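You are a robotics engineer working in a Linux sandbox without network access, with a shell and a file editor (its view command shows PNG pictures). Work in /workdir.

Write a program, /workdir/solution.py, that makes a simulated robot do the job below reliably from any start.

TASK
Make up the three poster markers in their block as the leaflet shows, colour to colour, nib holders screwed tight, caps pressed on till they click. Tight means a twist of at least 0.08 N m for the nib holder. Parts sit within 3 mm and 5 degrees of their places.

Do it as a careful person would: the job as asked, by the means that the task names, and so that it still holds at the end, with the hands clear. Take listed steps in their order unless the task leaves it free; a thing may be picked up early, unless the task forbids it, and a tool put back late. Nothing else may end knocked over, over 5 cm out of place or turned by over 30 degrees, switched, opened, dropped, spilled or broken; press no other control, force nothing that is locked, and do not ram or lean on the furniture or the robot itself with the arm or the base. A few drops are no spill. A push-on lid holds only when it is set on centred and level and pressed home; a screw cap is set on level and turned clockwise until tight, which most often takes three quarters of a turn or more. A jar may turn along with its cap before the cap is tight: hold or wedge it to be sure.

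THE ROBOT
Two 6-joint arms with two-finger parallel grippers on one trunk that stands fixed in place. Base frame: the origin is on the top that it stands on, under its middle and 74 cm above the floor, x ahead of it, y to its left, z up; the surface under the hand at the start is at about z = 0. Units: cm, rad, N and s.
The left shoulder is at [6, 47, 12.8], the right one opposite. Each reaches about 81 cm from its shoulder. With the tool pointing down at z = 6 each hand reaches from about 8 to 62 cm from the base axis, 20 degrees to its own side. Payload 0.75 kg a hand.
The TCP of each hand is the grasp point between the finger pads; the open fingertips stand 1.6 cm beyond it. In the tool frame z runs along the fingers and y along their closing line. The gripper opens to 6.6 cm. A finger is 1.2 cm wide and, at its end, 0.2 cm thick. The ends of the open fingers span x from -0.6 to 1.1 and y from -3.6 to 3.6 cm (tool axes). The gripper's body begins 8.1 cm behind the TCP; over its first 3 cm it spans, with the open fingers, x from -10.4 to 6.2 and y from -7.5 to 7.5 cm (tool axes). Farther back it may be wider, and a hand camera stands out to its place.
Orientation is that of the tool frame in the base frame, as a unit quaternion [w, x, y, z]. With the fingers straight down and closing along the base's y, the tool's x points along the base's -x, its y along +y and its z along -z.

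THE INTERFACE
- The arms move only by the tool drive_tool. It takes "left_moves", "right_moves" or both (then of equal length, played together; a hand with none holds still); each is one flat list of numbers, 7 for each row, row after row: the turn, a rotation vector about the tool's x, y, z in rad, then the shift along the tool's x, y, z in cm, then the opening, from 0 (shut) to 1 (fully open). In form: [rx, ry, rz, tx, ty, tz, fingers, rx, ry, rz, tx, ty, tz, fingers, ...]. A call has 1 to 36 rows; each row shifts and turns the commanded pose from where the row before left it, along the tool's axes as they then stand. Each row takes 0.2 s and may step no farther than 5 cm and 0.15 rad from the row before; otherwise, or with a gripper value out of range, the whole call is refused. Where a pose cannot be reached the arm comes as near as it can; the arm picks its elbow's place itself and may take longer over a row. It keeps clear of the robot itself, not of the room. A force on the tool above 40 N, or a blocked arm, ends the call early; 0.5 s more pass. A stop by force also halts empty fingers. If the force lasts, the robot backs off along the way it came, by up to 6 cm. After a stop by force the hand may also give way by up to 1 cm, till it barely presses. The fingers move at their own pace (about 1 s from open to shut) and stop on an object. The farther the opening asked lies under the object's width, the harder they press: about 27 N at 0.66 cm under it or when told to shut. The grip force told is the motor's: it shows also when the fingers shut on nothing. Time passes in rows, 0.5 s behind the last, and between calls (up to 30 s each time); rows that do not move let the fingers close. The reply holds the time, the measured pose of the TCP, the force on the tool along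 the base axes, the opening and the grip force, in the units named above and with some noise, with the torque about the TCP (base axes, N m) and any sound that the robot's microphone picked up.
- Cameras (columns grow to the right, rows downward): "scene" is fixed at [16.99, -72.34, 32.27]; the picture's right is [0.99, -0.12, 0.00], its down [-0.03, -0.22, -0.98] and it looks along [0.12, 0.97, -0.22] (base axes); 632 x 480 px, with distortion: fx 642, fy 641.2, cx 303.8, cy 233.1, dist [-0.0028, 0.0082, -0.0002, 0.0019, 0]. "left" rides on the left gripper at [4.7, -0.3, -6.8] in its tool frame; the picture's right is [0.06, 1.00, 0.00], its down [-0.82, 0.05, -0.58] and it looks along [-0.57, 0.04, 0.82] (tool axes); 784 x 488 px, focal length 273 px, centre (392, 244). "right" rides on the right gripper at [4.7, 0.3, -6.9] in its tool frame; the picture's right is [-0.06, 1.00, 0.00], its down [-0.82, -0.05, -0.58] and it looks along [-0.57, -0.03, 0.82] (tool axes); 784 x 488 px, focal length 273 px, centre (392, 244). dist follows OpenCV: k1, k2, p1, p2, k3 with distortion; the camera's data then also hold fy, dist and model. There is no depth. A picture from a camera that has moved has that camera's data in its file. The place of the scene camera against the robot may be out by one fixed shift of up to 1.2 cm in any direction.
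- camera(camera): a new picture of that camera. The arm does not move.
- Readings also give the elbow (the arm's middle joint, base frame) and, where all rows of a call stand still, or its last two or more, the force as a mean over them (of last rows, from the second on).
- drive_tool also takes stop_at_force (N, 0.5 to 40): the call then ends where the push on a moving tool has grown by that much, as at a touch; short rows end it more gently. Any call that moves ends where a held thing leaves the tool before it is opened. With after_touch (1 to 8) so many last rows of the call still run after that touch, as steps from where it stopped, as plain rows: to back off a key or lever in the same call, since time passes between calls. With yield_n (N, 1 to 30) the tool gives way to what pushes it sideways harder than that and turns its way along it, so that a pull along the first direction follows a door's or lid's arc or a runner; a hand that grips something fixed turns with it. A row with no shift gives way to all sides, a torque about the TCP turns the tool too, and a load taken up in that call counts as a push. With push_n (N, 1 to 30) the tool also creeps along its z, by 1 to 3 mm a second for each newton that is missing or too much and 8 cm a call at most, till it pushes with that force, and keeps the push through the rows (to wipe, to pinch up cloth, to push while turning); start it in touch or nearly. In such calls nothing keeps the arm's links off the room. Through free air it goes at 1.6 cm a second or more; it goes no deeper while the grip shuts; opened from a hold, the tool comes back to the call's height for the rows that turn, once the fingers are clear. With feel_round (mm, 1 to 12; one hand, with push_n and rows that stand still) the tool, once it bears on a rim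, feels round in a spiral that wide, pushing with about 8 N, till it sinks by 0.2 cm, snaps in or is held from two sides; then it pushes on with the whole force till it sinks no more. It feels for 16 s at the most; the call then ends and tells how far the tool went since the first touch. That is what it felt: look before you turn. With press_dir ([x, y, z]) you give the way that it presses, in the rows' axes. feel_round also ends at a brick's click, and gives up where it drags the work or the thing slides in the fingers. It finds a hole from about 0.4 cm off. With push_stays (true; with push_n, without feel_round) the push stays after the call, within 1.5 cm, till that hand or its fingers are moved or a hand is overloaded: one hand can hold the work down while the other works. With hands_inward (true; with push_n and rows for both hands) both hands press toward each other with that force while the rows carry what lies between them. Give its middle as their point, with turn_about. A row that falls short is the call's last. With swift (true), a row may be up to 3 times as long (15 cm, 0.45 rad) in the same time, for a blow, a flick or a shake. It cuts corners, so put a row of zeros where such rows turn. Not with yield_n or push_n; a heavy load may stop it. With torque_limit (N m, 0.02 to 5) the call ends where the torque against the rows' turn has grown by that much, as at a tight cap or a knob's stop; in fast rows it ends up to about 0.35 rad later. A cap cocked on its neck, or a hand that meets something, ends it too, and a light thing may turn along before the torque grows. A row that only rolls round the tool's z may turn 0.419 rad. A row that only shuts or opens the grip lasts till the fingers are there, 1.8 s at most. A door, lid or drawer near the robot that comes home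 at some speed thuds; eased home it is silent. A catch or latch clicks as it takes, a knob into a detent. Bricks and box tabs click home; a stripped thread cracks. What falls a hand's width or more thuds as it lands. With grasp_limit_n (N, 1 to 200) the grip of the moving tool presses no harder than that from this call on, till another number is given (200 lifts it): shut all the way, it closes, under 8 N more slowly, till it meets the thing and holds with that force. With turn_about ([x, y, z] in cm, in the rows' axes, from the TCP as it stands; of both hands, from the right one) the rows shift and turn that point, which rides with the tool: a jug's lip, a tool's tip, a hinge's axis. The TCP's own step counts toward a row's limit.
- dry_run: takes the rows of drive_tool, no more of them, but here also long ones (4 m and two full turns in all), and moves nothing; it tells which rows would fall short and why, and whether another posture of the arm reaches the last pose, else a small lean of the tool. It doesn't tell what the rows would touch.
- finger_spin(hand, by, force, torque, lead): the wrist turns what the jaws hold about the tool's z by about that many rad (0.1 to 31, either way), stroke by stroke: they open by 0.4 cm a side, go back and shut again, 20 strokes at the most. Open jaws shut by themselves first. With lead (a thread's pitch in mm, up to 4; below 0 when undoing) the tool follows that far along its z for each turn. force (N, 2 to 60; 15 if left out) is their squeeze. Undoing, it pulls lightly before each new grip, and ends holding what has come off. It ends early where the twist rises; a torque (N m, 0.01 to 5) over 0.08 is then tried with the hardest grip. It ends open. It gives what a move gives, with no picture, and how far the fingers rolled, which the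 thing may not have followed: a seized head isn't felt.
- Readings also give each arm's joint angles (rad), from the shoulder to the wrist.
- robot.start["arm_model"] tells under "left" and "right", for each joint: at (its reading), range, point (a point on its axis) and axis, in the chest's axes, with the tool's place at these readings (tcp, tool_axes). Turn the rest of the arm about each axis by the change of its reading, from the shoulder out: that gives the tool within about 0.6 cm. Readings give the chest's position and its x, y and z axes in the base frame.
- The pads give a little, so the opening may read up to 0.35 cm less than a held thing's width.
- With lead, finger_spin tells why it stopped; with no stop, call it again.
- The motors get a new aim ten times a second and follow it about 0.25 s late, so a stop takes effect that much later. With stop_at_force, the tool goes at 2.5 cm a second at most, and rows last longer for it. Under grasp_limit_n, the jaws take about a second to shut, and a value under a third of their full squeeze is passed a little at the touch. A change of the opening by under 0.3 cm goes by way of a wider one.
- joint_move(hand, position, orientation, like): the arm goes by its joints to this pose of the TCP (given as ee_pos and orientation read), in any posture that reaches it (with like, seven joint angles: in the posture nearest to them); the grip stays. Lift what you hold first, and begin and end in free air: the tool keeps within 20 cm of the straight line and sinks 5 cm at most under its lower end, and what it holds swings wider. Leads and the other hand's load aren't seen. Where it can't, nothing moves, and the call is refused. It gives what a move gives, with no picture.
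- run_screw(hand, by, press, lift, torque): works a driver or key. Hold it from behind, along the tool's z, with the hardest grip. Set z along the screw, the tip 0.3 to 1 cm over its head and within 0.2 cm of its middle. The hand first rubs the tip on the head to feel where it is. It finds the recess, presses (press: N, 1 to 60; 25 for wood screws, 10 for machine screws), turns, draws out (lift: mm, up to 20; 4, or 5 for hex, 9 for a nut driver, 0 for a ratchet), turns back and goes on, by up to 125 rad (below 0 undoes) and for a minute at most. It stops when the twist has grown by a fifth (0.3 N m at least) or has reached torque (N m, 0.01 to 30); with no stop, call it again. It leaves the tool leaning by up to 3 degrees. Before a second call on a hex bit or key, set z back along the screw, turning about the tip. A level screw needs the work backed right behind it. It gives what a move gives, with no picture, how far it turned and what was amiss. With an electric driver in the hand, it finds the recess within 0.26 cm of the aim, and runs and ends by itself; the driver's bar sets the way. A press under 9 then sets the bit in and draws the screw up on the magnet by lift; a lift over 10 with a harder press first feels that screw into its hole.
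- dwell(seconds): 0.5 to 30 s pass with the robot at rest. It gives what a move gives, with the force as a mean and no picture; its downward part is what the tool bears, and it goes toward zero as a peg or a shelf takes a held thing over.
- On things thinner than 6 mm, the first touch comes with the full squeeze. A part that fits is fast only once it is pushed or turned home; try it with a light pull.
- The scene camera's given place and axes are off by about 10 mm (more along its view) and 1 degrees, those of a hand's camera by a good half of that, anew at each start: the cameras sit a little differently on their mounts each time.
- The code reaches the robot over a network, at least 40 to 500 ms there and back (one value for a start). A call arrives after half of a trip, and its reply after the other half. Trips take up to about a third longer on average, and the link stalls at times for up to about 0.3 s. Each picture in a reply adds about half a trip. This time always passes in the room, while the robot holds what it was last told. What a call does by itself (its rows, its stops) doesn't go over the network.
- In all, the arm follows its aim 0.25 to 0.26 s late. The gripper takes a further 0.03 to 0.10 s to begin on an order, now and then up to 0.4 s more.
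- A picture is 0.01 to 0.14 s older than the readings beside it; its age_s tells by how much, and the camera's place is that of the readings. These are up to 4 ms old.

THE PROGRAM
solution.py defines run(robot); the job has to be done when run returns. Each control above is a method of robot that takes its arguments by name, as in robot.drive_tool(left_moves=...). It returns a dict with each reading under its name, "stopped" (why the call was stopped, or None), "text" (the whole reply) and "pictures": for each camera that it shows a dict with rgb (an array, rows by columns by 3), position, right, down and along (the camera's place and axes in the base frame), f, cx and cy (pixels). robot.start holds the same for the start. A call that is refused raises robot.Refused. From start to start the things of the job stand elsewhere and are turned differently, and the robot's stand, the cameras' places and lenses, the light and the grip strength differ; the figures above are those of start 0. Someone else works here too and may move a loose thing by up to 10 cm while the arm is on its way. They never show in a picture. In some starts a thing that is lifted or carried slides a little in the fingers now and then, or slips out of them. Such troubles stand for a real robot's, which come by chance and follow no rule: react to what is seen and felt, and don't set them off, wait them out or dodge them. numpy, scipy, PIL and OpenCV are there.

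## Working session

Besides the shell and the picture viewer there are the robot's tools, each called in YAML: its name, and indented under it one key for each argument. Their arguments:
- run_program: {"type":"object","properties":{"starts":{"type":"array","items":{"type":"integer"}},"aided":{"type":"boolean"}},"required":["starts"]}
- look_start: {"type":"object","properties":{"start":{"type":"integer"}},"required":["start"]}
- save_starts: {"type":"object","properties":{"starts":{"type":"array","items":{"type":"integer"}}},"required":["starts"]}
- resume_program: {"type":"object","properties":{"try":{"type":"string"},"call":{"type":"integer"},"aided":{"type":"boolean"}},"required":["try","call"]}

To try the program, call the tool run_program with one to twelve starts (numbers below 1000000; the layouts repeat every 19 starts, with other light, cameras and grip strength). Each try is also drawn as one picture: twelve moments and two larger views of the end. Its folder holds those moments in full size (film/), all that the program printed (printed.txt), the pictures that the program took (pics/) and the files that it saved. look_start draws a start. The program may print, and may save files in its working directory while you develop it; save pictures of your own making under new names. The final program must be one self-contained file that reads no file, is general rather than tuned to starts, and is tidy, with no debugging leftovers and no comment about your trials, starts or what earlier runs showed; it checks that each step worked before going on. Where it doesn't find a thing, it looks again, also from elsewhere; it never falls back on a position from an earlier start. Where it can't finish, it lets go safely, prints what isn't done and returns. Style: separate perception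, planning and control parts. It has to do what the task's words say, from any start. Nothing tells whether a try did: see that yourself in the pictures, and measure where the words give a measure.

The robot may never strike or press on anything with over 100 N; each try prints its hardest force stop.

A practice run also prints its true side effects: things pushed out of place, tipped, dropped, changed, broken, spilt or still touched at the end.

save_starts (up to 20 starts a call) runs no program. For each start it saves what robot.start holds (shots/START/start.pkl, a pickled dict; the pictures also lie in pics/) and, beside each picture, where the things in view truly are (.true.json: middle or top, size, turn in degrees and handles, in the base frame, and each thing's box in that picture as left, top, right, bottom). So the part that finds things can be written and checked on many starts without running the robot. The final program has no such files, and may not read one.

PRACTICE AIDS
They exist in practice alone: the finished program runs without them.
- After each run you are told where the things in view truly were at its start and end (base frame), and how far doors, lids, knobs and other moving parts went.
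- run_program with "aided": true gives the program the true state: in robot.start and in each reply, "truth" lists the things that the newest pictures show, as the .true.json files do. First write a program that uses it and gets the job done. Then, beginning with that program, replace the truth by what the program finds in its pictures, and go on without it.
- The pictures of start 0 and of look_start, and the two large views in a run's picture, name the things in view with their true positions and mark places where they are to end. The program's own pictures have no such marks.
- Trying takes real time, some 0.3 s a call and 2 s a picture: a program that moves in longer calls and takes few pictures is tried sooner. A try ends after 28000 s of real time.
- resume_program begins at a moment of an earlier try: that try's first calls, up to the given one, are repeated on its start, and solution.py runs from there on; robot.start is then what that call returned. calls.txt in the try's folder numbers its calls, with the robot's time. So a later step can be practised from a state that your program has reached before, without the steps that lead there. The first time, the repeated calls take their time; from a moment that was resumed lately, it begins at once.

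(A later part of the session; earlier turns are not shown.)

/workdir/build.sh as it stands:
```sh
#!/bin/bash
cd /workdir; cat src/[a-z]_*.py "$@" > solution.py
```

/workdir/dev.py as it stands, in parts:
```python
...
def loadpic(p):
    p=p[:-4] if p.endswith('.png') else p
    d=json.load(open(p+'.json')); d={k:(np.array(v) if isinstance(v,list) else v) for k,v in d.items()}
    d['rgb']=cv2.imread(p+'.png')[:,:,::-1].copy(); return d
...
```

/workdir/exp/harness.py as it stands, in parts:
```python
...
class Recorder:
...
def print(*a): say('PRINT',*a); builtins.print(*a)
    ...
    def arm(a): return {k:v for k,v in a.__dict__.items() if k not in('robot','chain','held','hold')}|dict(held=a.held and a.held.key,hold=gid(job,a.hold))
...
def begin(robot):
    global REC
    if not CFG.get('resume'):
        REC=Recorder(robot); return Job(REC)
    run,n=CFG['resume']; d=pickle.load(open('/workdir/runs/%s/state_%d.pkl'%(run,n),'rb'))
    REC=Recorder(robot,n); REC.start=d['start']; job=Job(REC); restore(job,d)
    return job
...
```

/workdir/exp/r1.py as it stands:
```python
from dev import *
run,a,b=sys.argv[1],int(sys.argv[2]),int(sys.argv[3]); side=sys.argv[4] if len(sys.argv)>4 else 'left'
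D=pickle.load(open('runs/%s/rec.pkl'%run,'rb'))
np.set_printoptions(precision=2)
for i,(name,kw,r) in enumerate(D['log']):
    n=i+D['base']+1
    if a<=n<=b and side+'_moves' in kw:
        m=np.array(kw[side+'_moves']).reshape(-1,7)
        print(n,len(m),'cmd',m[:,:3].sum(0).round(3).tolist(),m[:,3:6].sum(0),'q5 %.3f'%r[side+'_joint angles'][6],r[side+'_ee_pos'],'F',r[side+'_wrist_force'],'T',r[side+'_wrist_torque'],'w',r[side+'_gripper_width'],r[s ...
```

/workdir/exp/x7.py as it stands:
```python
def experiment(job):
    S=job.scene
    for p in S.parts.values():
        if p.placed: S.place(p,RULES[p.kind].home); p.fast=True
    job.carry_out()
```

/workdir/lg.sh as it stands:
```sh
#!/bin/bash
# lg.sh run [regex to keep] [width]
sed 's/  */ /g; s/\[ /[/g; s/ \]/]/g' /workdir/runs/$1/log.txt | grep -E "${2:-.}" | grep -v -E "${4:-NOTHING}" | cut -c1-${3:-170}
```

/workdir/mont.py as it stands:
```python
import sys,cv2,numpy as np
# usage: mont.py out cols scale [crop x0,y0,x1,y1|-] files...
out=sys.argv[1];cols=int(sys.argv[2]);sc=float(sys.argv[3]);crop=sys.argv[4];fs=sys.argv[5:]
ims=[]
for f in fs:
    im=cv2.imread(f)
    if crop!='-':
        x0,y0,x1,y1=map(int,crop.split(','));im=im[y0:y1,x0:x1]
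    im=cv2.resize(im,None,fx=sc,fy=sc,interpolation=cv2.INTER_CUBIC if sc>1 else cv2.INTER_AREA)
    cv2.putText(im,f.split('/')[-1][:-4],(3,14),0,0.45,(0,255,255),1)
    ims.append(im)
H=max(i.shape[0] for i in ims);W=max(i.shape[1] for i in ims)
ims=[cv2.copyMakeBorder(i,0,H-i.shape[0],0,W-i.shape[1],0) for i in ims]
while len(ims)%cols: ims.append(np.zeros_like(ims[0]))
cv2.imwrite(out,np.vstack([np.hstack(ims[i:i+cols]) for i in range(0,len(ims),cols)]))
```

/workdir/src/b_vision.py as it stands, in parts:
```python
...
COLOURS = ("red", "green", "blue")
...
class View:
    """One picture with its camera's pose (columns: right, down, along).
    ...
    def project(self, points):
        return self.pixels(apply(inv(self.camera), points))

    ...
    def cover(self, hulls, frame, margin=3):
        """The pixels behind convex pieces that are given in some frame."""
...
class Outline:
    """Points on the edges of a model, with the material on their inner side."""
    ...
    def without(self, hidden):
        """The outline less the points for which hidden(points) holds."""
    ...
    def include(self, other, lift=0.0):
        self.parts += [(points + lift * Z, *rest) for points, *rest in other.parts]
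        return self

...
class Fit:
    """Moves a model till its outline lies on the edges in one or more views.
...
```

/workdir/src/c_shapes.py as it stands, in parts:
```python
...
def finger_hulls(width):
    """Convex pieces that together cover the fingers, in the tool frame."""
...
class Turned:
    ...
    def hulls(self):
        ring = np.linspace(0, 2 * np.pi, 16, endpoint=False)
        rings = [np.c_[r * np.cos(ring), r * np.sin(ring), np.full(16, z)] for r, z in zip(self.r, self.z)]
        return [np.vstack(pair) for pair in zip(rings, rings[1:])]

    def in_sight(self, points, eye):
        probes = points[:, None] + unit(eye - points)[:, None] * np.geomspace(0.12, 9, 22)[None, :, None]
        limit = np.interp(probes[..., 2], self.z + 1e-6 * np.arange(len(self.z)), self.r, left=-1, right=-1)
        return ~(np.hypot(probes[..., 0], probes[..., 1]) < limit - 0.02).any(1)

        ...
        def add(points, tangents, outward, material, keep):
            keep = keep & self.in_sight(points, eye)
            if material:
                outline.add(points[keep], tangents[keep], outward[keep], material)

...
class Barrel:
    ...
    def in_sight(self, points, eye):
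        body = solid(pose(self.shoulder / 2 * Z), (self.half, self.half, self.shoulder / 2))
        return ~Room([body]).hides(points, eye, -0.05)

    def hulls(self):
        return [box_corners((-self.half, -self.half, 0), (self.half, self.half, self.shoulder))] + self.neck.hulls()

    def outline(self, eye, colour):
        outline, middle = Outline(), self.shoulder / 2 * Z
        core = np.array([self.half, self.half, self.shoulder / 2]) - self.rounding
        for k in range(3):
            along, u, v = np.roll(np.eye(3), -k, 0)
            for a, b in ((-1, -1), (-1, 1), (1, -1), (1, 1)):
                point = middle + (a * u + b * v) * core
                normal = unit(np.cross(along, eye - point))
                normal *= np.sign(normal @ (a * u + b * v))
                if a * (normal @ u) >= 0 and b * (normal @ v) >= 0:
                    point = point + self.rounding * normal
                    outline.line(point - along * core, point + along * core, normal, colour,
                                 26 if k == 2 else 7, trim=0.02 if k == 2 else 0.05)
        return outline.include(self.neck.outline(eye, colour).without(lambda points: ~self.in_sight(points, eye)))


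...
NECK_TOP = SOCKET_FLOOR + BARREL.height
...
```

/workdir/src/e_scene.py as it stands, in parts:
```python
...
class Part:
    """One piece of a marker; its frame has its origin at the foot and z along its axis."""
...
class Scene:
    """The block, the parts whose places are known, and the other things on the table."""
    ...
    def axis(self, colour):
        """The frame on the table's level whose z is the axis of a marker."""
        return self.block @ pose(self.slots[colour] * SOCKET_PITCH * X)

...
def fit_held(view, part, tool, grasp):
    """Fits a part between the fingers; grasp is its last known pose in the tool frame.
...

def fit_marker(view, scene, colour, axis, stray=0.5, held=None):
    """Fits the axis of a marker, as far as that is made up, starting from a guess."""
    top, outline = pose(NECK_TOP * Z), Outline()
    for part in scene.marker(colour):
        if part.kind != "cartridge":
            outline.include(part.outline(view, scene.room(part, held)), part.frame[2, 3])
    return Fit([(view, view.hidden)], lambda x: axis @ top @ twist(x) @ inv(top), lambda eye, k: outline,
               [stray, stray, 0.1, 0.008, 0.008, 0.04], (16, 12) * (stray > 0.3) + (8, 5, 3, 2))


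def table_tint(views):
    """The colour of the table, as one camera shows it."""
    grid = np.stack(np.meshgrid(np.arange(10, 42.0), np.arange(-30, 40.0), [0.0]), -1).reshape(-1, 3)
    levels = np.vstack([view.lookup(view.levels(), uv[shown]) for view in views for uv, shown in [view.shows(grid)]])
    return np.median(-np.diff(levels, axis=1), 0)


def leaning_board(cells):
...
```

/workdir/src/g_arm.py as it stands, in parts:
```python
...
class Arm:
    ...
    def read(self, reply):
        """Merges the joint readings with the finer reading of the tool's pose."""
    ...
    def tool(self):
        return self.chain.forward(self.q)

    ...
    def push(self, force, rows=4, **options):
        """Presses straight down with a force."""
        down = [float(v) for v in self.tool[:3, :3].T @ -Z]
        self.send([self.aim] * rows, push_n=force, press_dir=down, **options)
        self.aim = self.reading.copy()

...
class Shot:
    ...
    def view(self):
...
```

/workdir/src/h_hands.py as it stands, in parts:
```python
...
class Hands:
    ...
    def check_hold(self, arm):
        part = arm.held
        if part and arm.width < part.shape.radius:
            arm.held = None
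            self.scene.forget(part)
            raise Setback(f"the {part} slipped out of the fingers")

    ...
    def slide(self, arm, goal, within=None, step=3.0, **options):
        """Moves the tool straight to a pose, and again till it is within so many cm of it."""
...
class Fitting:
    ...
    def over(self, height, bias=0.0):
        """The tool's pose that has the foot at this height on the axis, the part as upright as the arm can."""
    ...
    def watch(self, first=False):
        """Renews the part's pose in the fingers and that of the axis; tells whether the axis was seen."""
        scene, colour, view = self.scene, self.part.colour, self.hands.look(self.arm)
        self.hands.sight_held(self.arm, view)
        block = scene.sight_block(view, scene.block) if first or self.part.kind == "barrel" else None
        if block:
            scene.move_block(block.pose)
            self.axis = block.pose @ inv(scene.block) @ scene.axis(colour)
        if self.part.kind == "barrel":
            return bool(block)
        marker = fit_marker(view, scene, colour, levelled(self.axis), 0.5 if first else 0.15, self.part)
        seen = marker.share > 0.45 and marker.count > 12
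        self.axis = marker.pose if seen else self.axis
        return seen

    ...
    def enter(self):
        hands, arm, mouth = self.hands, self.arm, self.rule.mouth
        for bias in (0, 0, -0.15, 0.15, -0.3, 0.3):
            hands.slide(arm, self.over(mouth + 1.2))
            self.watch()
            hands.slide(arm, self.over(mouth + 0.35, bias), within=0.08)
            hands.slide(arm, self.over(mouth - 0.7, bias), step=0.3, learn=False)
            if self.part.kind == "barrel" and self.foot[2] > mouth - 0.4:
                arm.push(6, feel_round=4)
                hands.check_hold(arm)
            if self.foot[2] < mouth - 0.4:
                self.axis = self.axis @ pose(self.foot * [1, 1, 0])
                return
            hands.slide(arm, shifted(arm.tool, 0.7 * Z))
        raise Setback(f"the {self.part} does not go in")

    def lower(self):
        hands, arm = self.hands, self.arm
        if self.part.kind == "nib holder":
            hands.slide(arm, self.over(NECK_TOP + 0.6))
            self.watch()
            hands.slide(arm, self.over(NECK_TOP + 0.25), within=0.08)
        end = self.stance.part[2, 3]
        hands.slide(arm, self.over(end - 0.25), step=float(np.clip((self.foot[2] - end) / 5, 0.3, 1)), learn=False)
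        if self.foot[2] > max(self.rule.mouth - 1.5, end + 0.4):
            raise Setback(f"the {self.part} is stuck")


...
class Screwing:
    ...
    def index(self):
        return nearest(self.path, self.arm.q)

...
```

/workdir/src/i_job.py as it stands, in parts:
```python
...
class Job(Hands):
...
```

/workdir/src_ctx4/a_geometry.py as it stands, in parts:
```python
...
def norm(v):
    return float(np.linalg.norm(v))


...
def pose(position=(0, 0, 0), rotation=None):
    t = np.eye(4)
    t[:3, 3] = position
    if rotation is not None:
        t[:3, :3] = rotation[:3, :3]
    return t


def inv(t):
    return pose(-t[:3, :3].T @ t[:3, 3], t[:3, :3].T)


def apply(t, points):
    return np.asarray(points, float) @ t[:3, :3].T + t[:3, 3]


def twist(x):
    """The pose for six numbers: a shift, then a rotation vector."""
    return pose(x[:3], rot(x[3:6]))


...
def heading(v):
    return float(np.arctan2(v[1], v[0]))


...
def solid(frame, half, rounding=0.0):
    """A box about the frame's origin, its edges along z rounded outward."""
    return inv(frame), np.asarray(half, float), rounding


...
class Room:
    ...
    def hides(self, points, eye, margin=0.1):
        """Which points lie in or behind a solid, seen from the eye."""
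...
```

```bash
cd /workdir && ./lg.sh 028_start60 . 210 | head -36; ./py mont.py /tmp/m.jpg 2 0.55 - runs/028_start60/f18[5-9].jpg runs/028_start60/f19*.jpg runs/028_start60/f20*.jpg
```

```text
[174 0s 1] SNAP
[174 0s 2] PLAN red nib holder [31.76 3.71 2.65] l0/1.8 cost 0.0 1s
[177 308s 10] fit_loose [-0.12 0.08 0.11] [0.1 -0.1 0.2] share 0.96 n 97
[177 308s 10] paint red nib holder 0.86 1.00
[178 310s 12] slide l [31.61 3.79 5.] err [0.11 -0.01 0.15] [0.1 -0.1 0.1] F [-2.1 1.9 0.5] w 4.62 q2 1.29
[180 313s 14] slide l [31.63 3.79 2.8] err [0.06 0.02 -0.11] [0.1 0.1 -0.1] F [3.1 -5.8 1.1] w 4.62 q2 1.32
[181 314s 16] shut 2.25 21.7
[182 316s 19] slide l [31.68 3.82 5.18] err [-0.21 0.23 -1.01] [1.1 0.7 -0.] F [2.4 -4. -2.] w 2.25 q2 1.30
[184 319s 24] fit_held [0.02 0. -0.01] [-0. -0.3 0.] share 0.90 n 64
[184 319s 24] fit_block [0.02 -0.02 -0.05] [0. -0.1 -0.1] share 0.97 n 41
[184 319s 24] fit_marker [-0.04 -0.06 -0.09] [0.4 -0.2 -0.4] share 0.73 n 34 at [22.24 17.47 5.91] barrel[21.4, 17.5, 5.9] t0 tridge[21.5, 17.4, 7.0] t0
[184 319s 24] ENTER red nib holder
[185 321s 26] slide l [22.19 17.39 16.43] err [-0.1 0.18 0.17] [-0.4 -0.1 -0.1] F [-1.1 0.5 -0.8] w 2.25 q2 1.84
[186 321s 27] fit_held [0.01 0. -0.01] [-0. -0.1 -0.] share 0.90 n 64
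[186 321s 27] fit_marker [-0.05 -0.15 -0.05] [0.2 -0.4 -0.5] share 0.66 n 28 at [22.2 17.38 5.95] barrel[21.4, 17.5, 5.9] t0 tridge[21.5, 17.4, 7.0] t0 holder[21.5, 17.6, 16.6] t0
[189 325s 33] slide l [22.15 17.34 15.61] err [-0.09 0.05 -0.04] [0.3 0.3 0.] F [-1.8 0.3 -2.9] w 2.25 q2 1.86
[190 327s 35] slide l [22.15 17.34 14.56] err [0.06 -0.08 0.02] [0.1 -0. -0.1] F [0.5 0.3 -1.1] w 2.25 q2 1.88
[190 327s 35] ENTERED red nib holder [0. -0. 12.07]
[191 328s 37] slide l [22.22 17.26 14.11] err [0.05 -0.11 0.16] [-0.1 -0.1 0.] F [-0.3 0. -1.3] w 2.25 q2 1.88
[192 328s 39] fit_held [0.01 -0. -0.] [0.1 0.2 -0.] share 0.87 n 62
[192 328s 39] fit_marker [0.07 -0.11 0.] [0.1 -0.2 -0.] share 0.61 n 23 at [22.35 17.17 6.] barrel[21.4, 17.5, 5.9] t0 tridge[21.5, 17.4, 6.9] t0 holder[21.6, 17.2, 14.3] t0
[195 333s 47] slide l [22.34 17.12 13.81] err [0.06 0.03 0.13] [-0. -0. 0.] F [-1.5 0.1 7.1] w 2.25 q2 1.89
[196 335s 51] slide l [22.34 17.12 12.99] err [0.07 -0.18 0.55] [-0.8 -0.5 0.1] F [1.6 -3.2 15.3] w 2.25 q2 1.90
[196 335s 51] LOWERED red nib holder [0.17 -0.17 10.97]
[199 339s 55] slide l [22.34 17. 18.36] err [-0.04 0.13 -0.23] [0.3 0.2 -0.1] F [-0.7 0.4 -0.7] w 3.36 q2 1.79
[200 339s 56] fit_marker [-0.21 0.04 -0.21] [-0.6 -1.4 2.] share 0.30 n 39 at [22.18 17.51 5.8] barrel[21.5, 17.5, 5.9] t0 tridge[21.5, 17.4, 7.0] t0 holder[21.9, 16.6, 13.8] t24
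[200 339s 56] PRINT Setback: the red nib holder is not in its place.
[200 339s 56] SNAP
[203 344s 60] Traceback (most recent call last):
 File "solution.py", line 2294, in run
 try: experiment(job)
 ~~~~~~~~~~^^^^^
 File "solution.py", line 2301, in experiment
 job.carry_out()
 ~~~~~~~~~~~~~^^
 File "solution.py", line 1999, in carry_out
```

View /tmp/m.jpg

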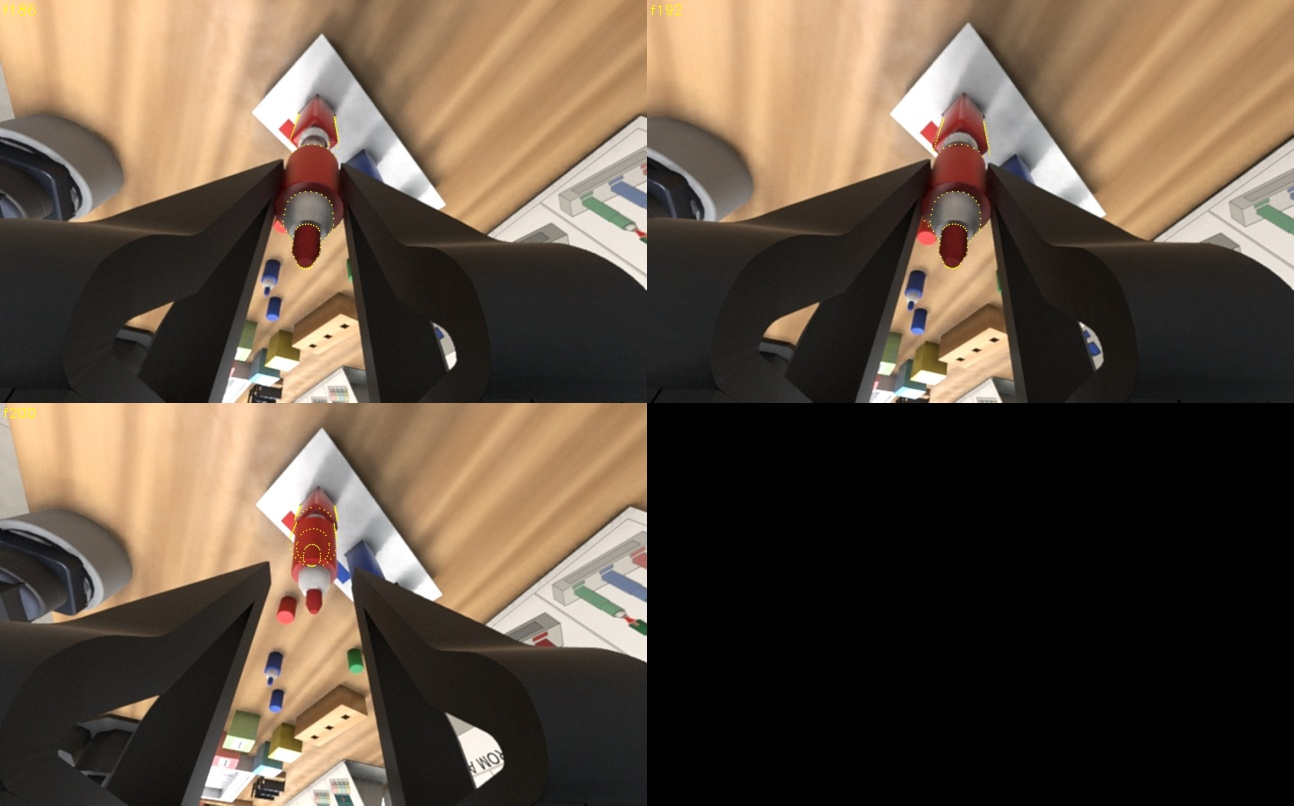

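```bash
cd /workdir && ./py mont.py /tmp/m.jpg 2 1.5 400,30,800,430 runs/028_start60/f184.jpg runs/027_start60/f271.jpg; ls runs/023_start60/f*.jpg | head -30 | tr '\n' ' '
```

```text
runs/023_start60/f155.jpg runs/023_start60/f161.jpg runs/023_start60/f163.jpg runs/023_start60/f168.jpg runs/023_start60/f170.jpg runs/023_start60/f177.jpg runs/023_start60/f183.jpg runs/023_start60/f185.jpg runs/023_start60/f192.jpg runs/023_start60/f197.jpg 
```

View /tmp/m.jpg

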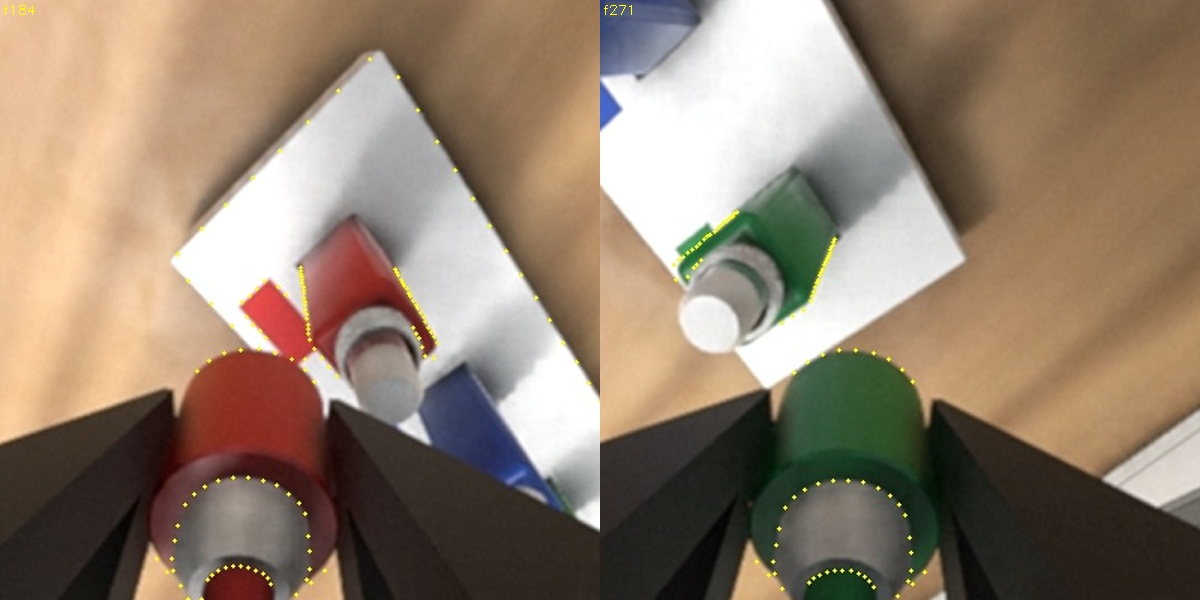

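```bash
cd /workdir && cat > exp/ed.py <<'EOF'
def sub(path, old, new, count=1):
    path='/workdir/'+path
    s=open(path).read()
    assert old in s, (path, old[:60])
    open(path,'w').write(s.replace(old,new,count))
def swap(path, start, end, new):
    path='/workdir/'+path
    s=open(path).read(); a=s.index(start); b=s.index(end,a) if end else len(s)
    open(path,'w').write(s[:a]+new+s[b:])
EOF
./py - <<'EOF'
from exp.ed import *
sub('src/c_shapes.py','''        return outline.include(self.neck.outline(eye, colour).without''','''        if eye[2] > self.shoulder + 1:
            ring = heading(eye) + np.linspace(-1.25, 1.25, 21)
            radial = np.c_[np.cos(ring), np.sin(ring), 0 * ring]
            outline.add(self.neck.radius * radial + self.shoulder * Z, np.cross(Z, radial), Z, colour)
        return outline.include(self.neck.outline(eye, colour).without''')
swap('src/e_scene.py','def fit_marker','def table_tint','''def fit_marker(view, scene, colour, axis, stray=0.5, held=None):
    """Fits the axis of a marker, as far as that is made up, starting from a guess."""
    marker, top, outline = scene.marker(colour), pose(NECK_TOP * Z), Outline()
    room, eye = scene.room(held, *marker), apply(inv(axis), view.camera[:3, 3])
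    for k, part in enumerate(marker):
        if part.kind != "cartridge":
            lift = part.frame[2, 3]
            shown = Outline().include(part.shape.outline(eye - lift * Z, colour), lift)
            for upper in marker[k + 1:]:
                foot = upper.frame[2, 3] * Z
                shown = shown.without(lambda points: ~upper.shape.in_sight(points - foot, eye - foot))
            outline.include(shown.without(lambda points: room.hides(apply(axis, points), view.camera[:3, 3])))
    return Fit([(view, view.hidden)], lambda x: axis @ top @ twist(x) @ inv(top), lambda eye, k: outline,
               [stray, stray, 0.1, 0.008, 0.008, 0.04], (16, 12) * (stray > 0.3) + (8, 5, 3, 2))


''')
EOF
cat > exp/off.py <<'EOF'
# offline loading of snapshots and views
from dev import *
import dev
class Fake:
    Refused=Exception
def load(run,n):
    d=pickle.load(open('/workdir/runs/%s/state_%d.pkl'%(run,n),'rb'))
    R=Fake(); R.start=d['start']; job=Job(R); job.scene.__dict__.update(d['scene']); job.busy=job.arms[d.get('busy',0)]
    for k,p in d['parts'].items(): job.scene.parts[k]=Part(*k,p['frame']); job.scene.parts[k].__dict__.update(p)
    for a,s in zip(job.arms,d['arms']): a.__dict__.update(s); a.held=a.held and job.scene.parts[a.held]; a.hold=a.hold and job.grips[a.hold[0]][a.hold[1]]
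    return job
def views_of(run):
    D=pickle.load(open('/workdir/runs/%s/rec.pkl'%run,'rb')); fs=sorted((f for f in glob.glob('/workdir/runs/%s/pics/*.png'%run) if '/000_' not in f),key=lambda f:int(f.split('/')[-1].split('_')[0]))
    cams=[i+D['base']+1 for i,e in enumerate(D['log']) if e[0]=='camera']; fs=fs[-len(cams):]
    for V in D['views']:
        V['file']=fs[cams.index(V['n'])]; V['truth']=D['log'][V['n']-D['base']-1][2].get('truth')
    return D['views']
def setup(V):
    v=View(loadpic(V['file']),V['camera'],V['balance'],V['tint']); v.hidden=v.fingers=v.cover(finger_hulls(V['width']),V['tool'])
    S=Scene([solid(pose((0,0,-50)),(1,1,1))]); S.block=V['block']; S.slots=V['slots']; S.holder=V['holder']
    for k,(f,pl) in V['parts'].items(): S.parts[k]=Part(*k,f); S.parts[k].placed=pl
    held=V['held'] and S.parts[V['held']]
    if held: v.hidden=v.fingers|v.cover(held.shape.hulls(),V['tool']@V['grasp'])
    return v,S,held
def true_near(V,name,p,r=2.5):
    c=[t for t in V['truth'] or [] if name in t['name'] and 'centre' in t and norm(np.array(t['centre'])-p)<r]
    return min(c,key=lambda t:norm(np.array(t['centre'])-p)) if c else None
def draw(v,fits,name,s=1.5):
    im=cv2.resize(np.clip(v.image[:,:,::-1]*1.25,0,255).astype(np.uint8),None,fx=s,fy=s,interpolation=cv2.INTER_CUBIC)
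    for f in fits:
        for p in v.project(apply(f.pose,f.matches[0].points)):
            q=(p+.5)*s-.5
            if np.abs(q).max()<1e4: cv2.circle(im,(int(round(q[0])),int(round(q[1]))),1,(0,255,255),-1)
    cv2.imwrite(name,im)
EOF
cat > exp/m1.py <<'EOF'
from exp.off import *
np.set_printoptions(precision=2)
for run in sys.argv[1:]:
  for V in views_of(run):
    v,S,held=setup(V); tool=V['tool']
    cs=[c for c in COLOURS if S.marker(c) and norm((S.axis(c)-tool)[:2,3])<(9 if held else 4) and tool[2,3]>13 and (not held or c==held.colour)]
    if not cs: continue
    c=cs[0]; f=fit_marker(v,S,c,S.axis(c),.5,held); t=true_near(V,'barrel',apply(f.pose,5.9*Z))
    if not t: continue
    e=apply(f.pose,11*Z)-[*t['centre'][:2],11]
    s='%d %s %s side %.1f axis-true %s t%d share %.2f n %d'%(V['n'],c,held and held.kind,norm((S.axis(c)-tool@V['grasp'])[:2,3]),e,t['tilt'],f.share,f.count)
    fs=[f]
    if held:
        h=fit_held(v,held,tool,V['grasp']); m=apply(h.pose,held.shape.height/2*Z); t=true_near(V,held.kind.split()[0],m); fs.append(h)
        if t: s+='   held-true %s'%(m-t['centre'])
    print(s); draw(v,fs,'/tmp/o%d.jpg'%V['n'])
EOF
./py exp/m1.py 028_start60 027_start60; ./py mont.py /tmp/m.jpg 3 1.0 400,30,800,430 /tmp/o184.jpg /tmp/o186.jpg /tmp/o192.jpg /tmp/o271.jpg /tmp/o273.jpg /tmp/o287.jpg
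```

```text
184 red nib holder side 2.8 axis-true [ 0.8  -0.06 -0.05] t0 share 0.75 n 59   held-true [0.62 0.08 0.1 ]
186 red nib holder side 0.2 axis-true [ 0.75 -0.11 -0.07] t0 share 0.77 n 50   held-true [0.57 0.01 0.09]
192 red nib holder side 0.3 axis-true [ 0.73 -0.12 -0.06] t0 share 0.75 n 45   held-true [ 0.66 -0.    0.06]
200 red None side 0.3 axis-true [ 0.62  0.05 -0.25] t0 share 0.32 n 44
185 red nib holder side 2.8 axis-true [ 0.79 -0.04 -0.05] t0 share 0.72 n 58   held-true [0.57 0.03 0.1 ]
187 red nib holder side 0.1 axis-true [ 0.72 -0.06 -0.11] t0 share 0.81 n 57   held-true [0.62 0.14 0.08]
193 red nib holder side 0.1 axis-true [ 0.71 -0.1  -0.06] t0 share 0.75 n 39   held-true [0.61 0.08 0.04]
201 red None side 0.3 axis-true [0.71 0.01 0.05] t0 share 0.74 n 102
203 red None side 0.1 axis-true [ 0.71 -0.    0.05] t0 share 0.76 n 108
271 green nib holder side 2.9 axis-true [ 0.62 -0.18 -0.09] t0 share 0.74 n 60   held-true [ 0.61 -0.11  0.1 ]
273 green nib holder side 0.8 axis-true [ 0.65 -0.11  0.01] t0 share 0.68 n 46   held-true [0.52 0.   0.14]
279 green nib holder side 0.8 axis-true [ 1.07 -0.26  0.  ] t0 share 0.53 n 14   held-true [ 0.52 -0.04  0.16]
287 green None side 0.2 axis-true [ 0.6  -0.08  0.06] t0 share 0.66 n 92
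289 green None side 0.1 axis-true [ 0.57 -0.08  0.04] t0 share 0.63 n 87
404 green None side 0.4 axis-true [ 0.77 -0.41 -0.02] t0 share 0.49 n 26
461 blue nib holder side 3.0 axis-true [-0.72  0.49 -0.02] t2 share 0.27 n 21   held-true [ 0.62 -0.05  0.09]
508 blue nib holder side 2.6 axis-true [ 0.83 -0.01 -0.01] t1 share 0.55 n 42   held-true [0.58 0.01 0.1 ]
510 blue nib holder side 1.0 axis-true [ 0.61 -0.07  0.03] t0 share 0.82 n 67   held-true [0.55 0.04 0.15]
516 blue nib holder side 0.3 axis-true [ 0.83 -0.07  0.  ] t0 share 1.00 n 2   held-true [0.64 0.06 0.15]
524 blue None side 1.1 axis-true [ 0.62 -0.05  0.07] t0 share 0.85 n 88
527 blue None side 0.3 axis-true [ 0.66 -0.06  0.05] t0 share 0.76 n 108
```

View /tmp/m.jpg

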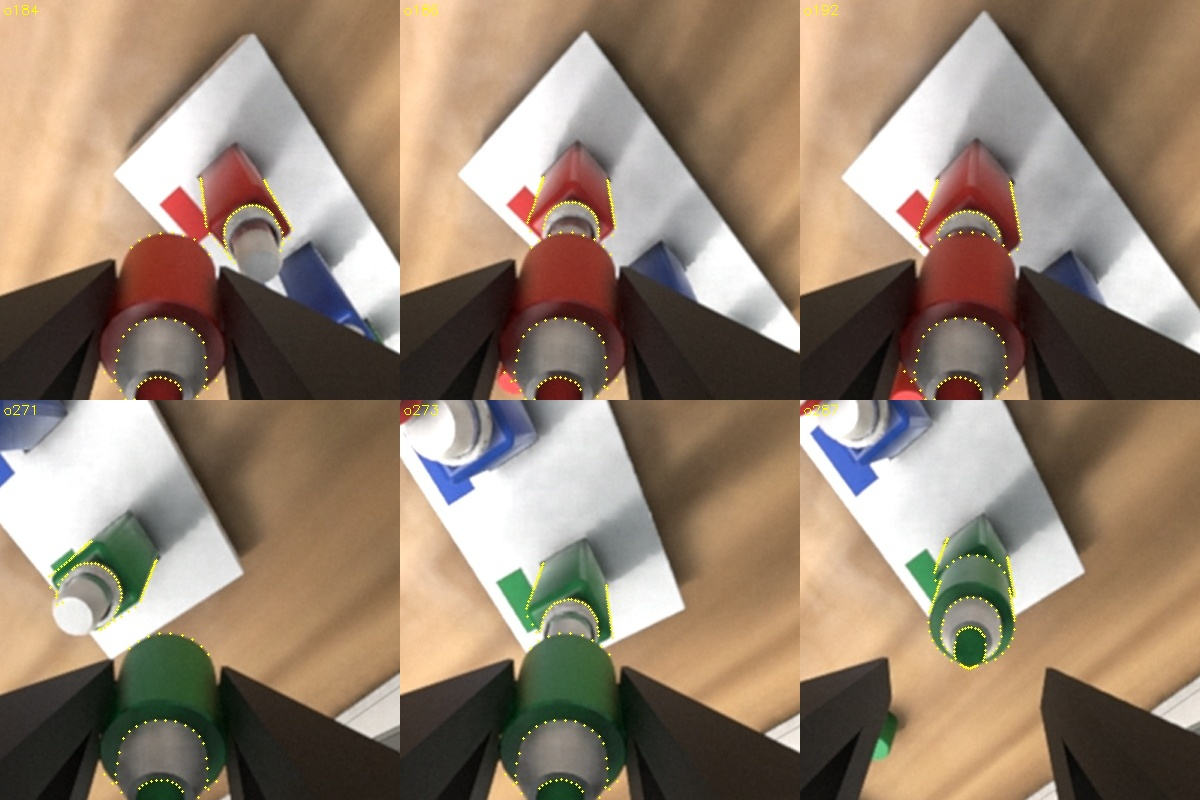

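```bash
cd /workdir && ./py - <<'EOF'
from exp.ed import *
sub('src/h_hands.py','''            hands.slide(arm, self.over(NECK_TOP + 0.6))
            self.watch()
            hands.slide(arm, self.over(NECK_TOP + 0.25), within=0.08)''','''            hands.slide(arm, self.over(NECK_TOP + 0.35), within=0.08)''')
sub('src/h_hands.py','''                arm.push(6, feel_round=4)
                hands.check_hold(arm)
            if self.foot[2] < mouth - 0.4:
                self.axis = self.axis @ pose(self.foot * [1, 1, 0])
                return''','''                arm.push(6, feel_round=4)
                hands.check_hold(arm)
                self.axis = self.axis @ pose(self.foot * [1, 1, 0])
            if self.foot[2] < mouth - 0.4:
                return''')
sub('src/h_hands.py','marker.share > 0.45 and marker.count > 12','marker.share > 0.45 and marker.count > 25')
EOF
./build.sh exp/harness.py exp/x7.py
```

```text
(no output)
```

resume_program:
  try: "023_start60"
  call: 174
  aided: true

```text
start 60: the program ran to its end; ended at 455 s after 59 calls; force stops 0; side effects: none; picture: runs/029_start60/film.png
truly, at the start (base frame, cm): marker block middle [27.3, 15.3, 1.7], turned -21.0 degrees; marker barrel middle [27.8, 39.0, 1.1], turned -97.0 degrees; ink cartridge middle [39.9, -15.3, 6.4], turned -101.0 degrees; marker barrel middle [27.1, 28.3, 1.1], turned -90.0 degrees; ink cartridge middle [39.0, -19.8, 6.4], turned -101.0 degrees; marker barrel middle [42.2, 26.0, 1.1], turned -88.0 degrees; ink cartridge middle [40.8, -10.9, 6.4], turned -101.0 degrees; nib holder middle [31.0, 3.8, 2.7], turned -161.0 degrees; marker cap middle [23.5, 4.3, 1.6], turned 93.0 degrees; nib holder middle [25.6, -6.2, 2.7], turned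 156.0 degrees; marker cap middle [29.3, -15.1, 1.6], turned 156.0 degrees; nib holder middle [15.5, -10.4, 2.7], turned -173.0 degrees; marker cap middle [36.3, 0.1, 1.6], turned -60.0 degrees; cartridge holder middle [39.9, -15.3, 2.0], turned -101.0 degrees; marker leaflet middle [58.9, 9.9, 13.3], turned -91.0 degrees; memo cube middle [36.0, -27.0, 2.5], turned -94.0 degrees
truly, at the end (base frame, cm): marker block middle [27.7, 14.7, 1.7], turned -18.0 degrees; marker barrel middle [21.7, 16.6, 5.9], turned -18.0 degrees; marker barrel middle [27.6, 14.7, 5.9], turned -18.0 degrees; marker barrel middle [33.6, 12.8, 5.9], turned 162.0 degrees; nib holder middle [21.7, 16.6, 12.7], turned -168.0 degrees; marker cap middle [23.5, 4.3, 1.6], turned 93.0 degrees; nib holder middle [25.6, -6.2, 2.7], turned 156.0 degrees; marker cap middle [29.3, -15.1, 1.6], turned 156.0 degrees; nib holder middle [15.5, -10.4, 2.7], turned -173.0 degrees; marker cap middle [36.3, 0.1, 1.6], turned -60.0 degrees; memo cube middle [26.0, -36.0, 2.5], turned -85.0 degrees; memo cube middle [35.5, -36.5, 2.5], turned -96.0 degrees; memo cube middle [26.5, -26.5, 2.5], turned -87.0 degrees; display base middle [29.5, -55.0, 1.8], turned -90.0 degrees; memo cube middle [36.0, -27.0, 2.5], turned -94.0 degrees; divider middle [41.6, -51.0, 2.3], turned -90.0 degrees
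Setback: the fingers lost the red nib holder.
EXC
```

```bash
cd /workdir && ./lg.sh 029_start60 . 190 | sed -n '14,60p' | grep -v "^ "; ./py exp/r1.py 029_start60 218 233 | sed 's/  */ /g'
```

```text
[187 322s 25] fit_held [0. -0. -0.01] [0. -0.1 0.] share 0.93 n 66
[187 322s 25] fit_marker [-0.13 -0.09 -0.13] [0.1 -0.3 2.] share 0.79 n 56 at [22.15 17.42 5.87] barrel[21.4, 17.5, 5.9] t0 tridge[21.5, 17.4, 7.0] t0 holder[21.7, 17.3, 16.5] t0
[190 326s 31] slide l [22.05 17.49 15.4] err [0.02 -0.02 0.04] [-0.2 -0.1 0.] F [-1. 1.6 -2.] w 2.25 q2 1.87
[191 328s 34] slide l [22.06 17.49 14.35] err [0.01 0.03 0.04] [0. -0.1 -0.1] F [-1. 0.8 -1.2] w 2.25 q2 1.89
[191 328s 34] ENTERED red nib holder [0. 0.03 12.09]
[194 332s 40] slide l [22.06 17.49 13.65] err [0.12 -0.05 0.17] [-0.4 -0.3 0.1] F [1. 0.1 -1.9] w 2.25 q2 1.91
[195 334s 44] slide l [22.06 17.49 12.73] err [0.08 -0.17 0.61] [-0.8 -0.5 -0.1] F [1.2 0.7 6.9] w 2.25 q2 1.92
[195 334s 44] LOWERED red nib holder [0.16 -0.16 11.04]
[198 338s 49] slide l [22.09 17.3 18.17] err [-0. 0.1 -0.02] [0.2 0. -0.1] F [1.2 -2.4 0.2] w 3.44 q2 1.80
[199 338s 50] fit_marker [-0.14 -0.04 0.04] [0. -0.4 -0.4] share 0.74 n 103 at [22.15 17.47 6.04] barrel[21.5, 17.4, 5.9] t0 tridge[21.5, 17.5, 7.0] t0 holder[21.5, 17.4, 13.3] t0
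[199 338s 50] paint red nib holder 0.84 1.00
[199 338s 50] SNAP
[199 338s 50] SCREW red nib holder
[201 340s 52] fit_marker [-0.12 -0.05 0.06] [-0.2 -0.6 0.2] share 0.77 n 109 at [22.18 17.44 6.06] barrel[21.5, 17.4, 5.9] t0 tridge[21.5, 17.5, 7.0] t0 holder[21.5, 17.4, 13.3] t0
[201 340s 52] paint red nib holder 0.79 0.99
[202 342s 53] slide l [22.14 17.47 15.61] err [0.05 -0.16 0.12] [-0. -0.1 0.2] F [1.7 -3.9 0.9] w 3.44 q2 1.86
[205 346s 56] slide l [22.14 17.47 13.41] err [0.08 -0.04 0.21] [-0.3 -0.5 -0.1] F [0.3 -0.1 -0.7] w 3.44 q2 1.92
[206 352s 60] from 0 [22.17 17.37 13.63]
[207 353s 62] shut 2.29 22.1
[210 369s 86] stroke False 43 44 0.92 [22.12 17.24 13.64]
[214 382s 95] slide l [22.14 17.47 13.41] err [0.11 0.01 -0.09] [0. -0.3 -0.] F [0.1 0.3 -2.5] w 3.36 q2 1.92
[214 382s 95] from 0 [22.25 17.47 13.32]
[215 383s 97] shut 2.14 21.7
[218 398s 121] stroke False 43 44 1.85 [22.15 17.49 13.33]
[220 408s 129] from 0 [22.1 17.43 13.39]
[221 410s 130] shut 2.29 22.1
[224 422s 150] stroke False 43 44 2.77 [22.13 17.46 13.43]
[226 433s 158] from 0 [22.07 17.46 13.48]
[227 434s 159] shut 2.18 21.9
[229 449s 184] << {'torque_limit': 0.12} stopped in row 26 (left hand): the held thing left the tool; the commanded pose is now the measured one
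[230 450s 185] PRINT Setback: the fingers lost the red nib holder.
[230 450s 185] SNAP
[233 455s 189] Traceback (most recent call last):
218 1 cmd [0.0, 0.0, 0.0] [0. 0. 0.] q5 -2.915 [22.0, 18.29, 13.18] F [0.0, 0.9, -0.9] T [0.1, 0.05, 0.0] w 3.44 0.0 
219 36 cmd [-0.002, -0.001, -4.729] [-0.07 0.07 0.02] q5 1.799 [21.92, 18.24, 13.22] F [-0.1, -1.4, -0.7] T [-0.01, -0.03, -0.02] w 3.44 0.1 
220 11 cmd [0.0, -0.0, -1.078] [-0. -0. 0.] q5 2.882 [21.94, 18.24, 13.24] F [0.4, -1.4, -0.4] T [0.0, -0.09, -0.03] w 3.44 0.0 
221 1 cmd [0.0, 0.0, 0.0] [0. 0. 0.] q5 2.887 [21.94, 18.24, 13.24] F [2.2, -4.1, 0.4] T [0.14, 0.05, -0.02] w 2.29 22.1 
222 36 cmd [-0.002, 0.002, 4.729] [ 0.02 0.06 -0.04] q5 -1.831 [21.99, 18.31, 13.31] F [1.3, -0.9, -0.6] T [0.13, -0.02, 0.03] w 2.29 22.1 
223 17 cmd [-0.0, -0.0, 1.078] [0. 0. 0.] q5 -2.913 [22.01, 18.28, 13.3] F [1.6, -2.2, 1.8] T [0.33, 0.11, 0.1] w 2.29 22.3 
224 1 cmd [0.0, 0.0, 0.0] [0. 0. 0.] q5 -2.913 [22.01, 18.27, 13.3] F [1.0, -0.7, -0.1] T [0.15, 0.01, -0.01] w 3.38 0.0 
225 36 cmd [0.002, 0.0, -4.731] [ 0.02 -0.04 -0.06] q5 1.803 [21.93, 18.23, 13.33] F [1.8, -3.7, 2.8] T [0.25, 0.04, -0.02] w 3.38 0.1 
226 11 cmd [0.0, -0.0, -1.078] [-0. -0. 0.] q5 2.887 [21.93, 18.24, 13.34] F [-0.8, -1.6, 1.3] T [0.21, 0.0, -0.08] w 3.38 0.1 
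227 1 cmd [0.0, 0.0, 0.0] [0. 0. 0.] q5 2.887 [21.95, 18.2, 13.34] F [0.4, -1.0, 1.4] T [0.19, 0.08, 0.06] w 2.18 21.9 
228 36 cmd [-0.001, 0.004, 1.581] [ 0.04 0.06 -0.05] q5 1.328 [21.82, 18.15, 13.31] F [-1.7, -1.8, -1.1] T [-0.01, -0.14, 0.25] w 2.25 22.2 
229 36 cmd [-0.0, 0.0, 1.62] [ 0. 0. -0.] q5 0.250 [21.44, 18.25, 13.52] F [-1.7, 1.5, -0.6] T [-0.16, -0.16, -0.03] w 0.0 17.5 stopped in row 26 (lef
230 1 cmd [0.0, 0.0, 0.0] [0. 0. 0.] q5 0.253 [21.45, 18.27, 13.52] F [0.9, -0.1, 0.8] T [0.14, 0.14, -0.02] w 3.4 0.1 
231 1 cmd [0.0, 0.0, 0.0] [0. 0. 0.] q5 0.251 [21.44, 18.26, 13.52] F [0.4, 0.1, 0.5] T [0.11, 0.15, 0.0] w 3.59 0.2 
232 5 cmd [-0.003, -0.001, -0.002] [ 0.09 0.11 -4.51] q5 0.253 [21.49, 18.38, 17.87] F [-1.1, 1.5, -4.0] T [-0.03, -0.05, 0.01] w 3.59 0.1 
233 7 cmd [-0.002, 0.003, -0.007] [ 0.33 0.22 -9.9 ] q5 0.258 [21.5, 18.27, 27.8] F [1.5, -2.8, 2.2] T [0.12, 0.05, 0.02] w 3.59 0.1 
```

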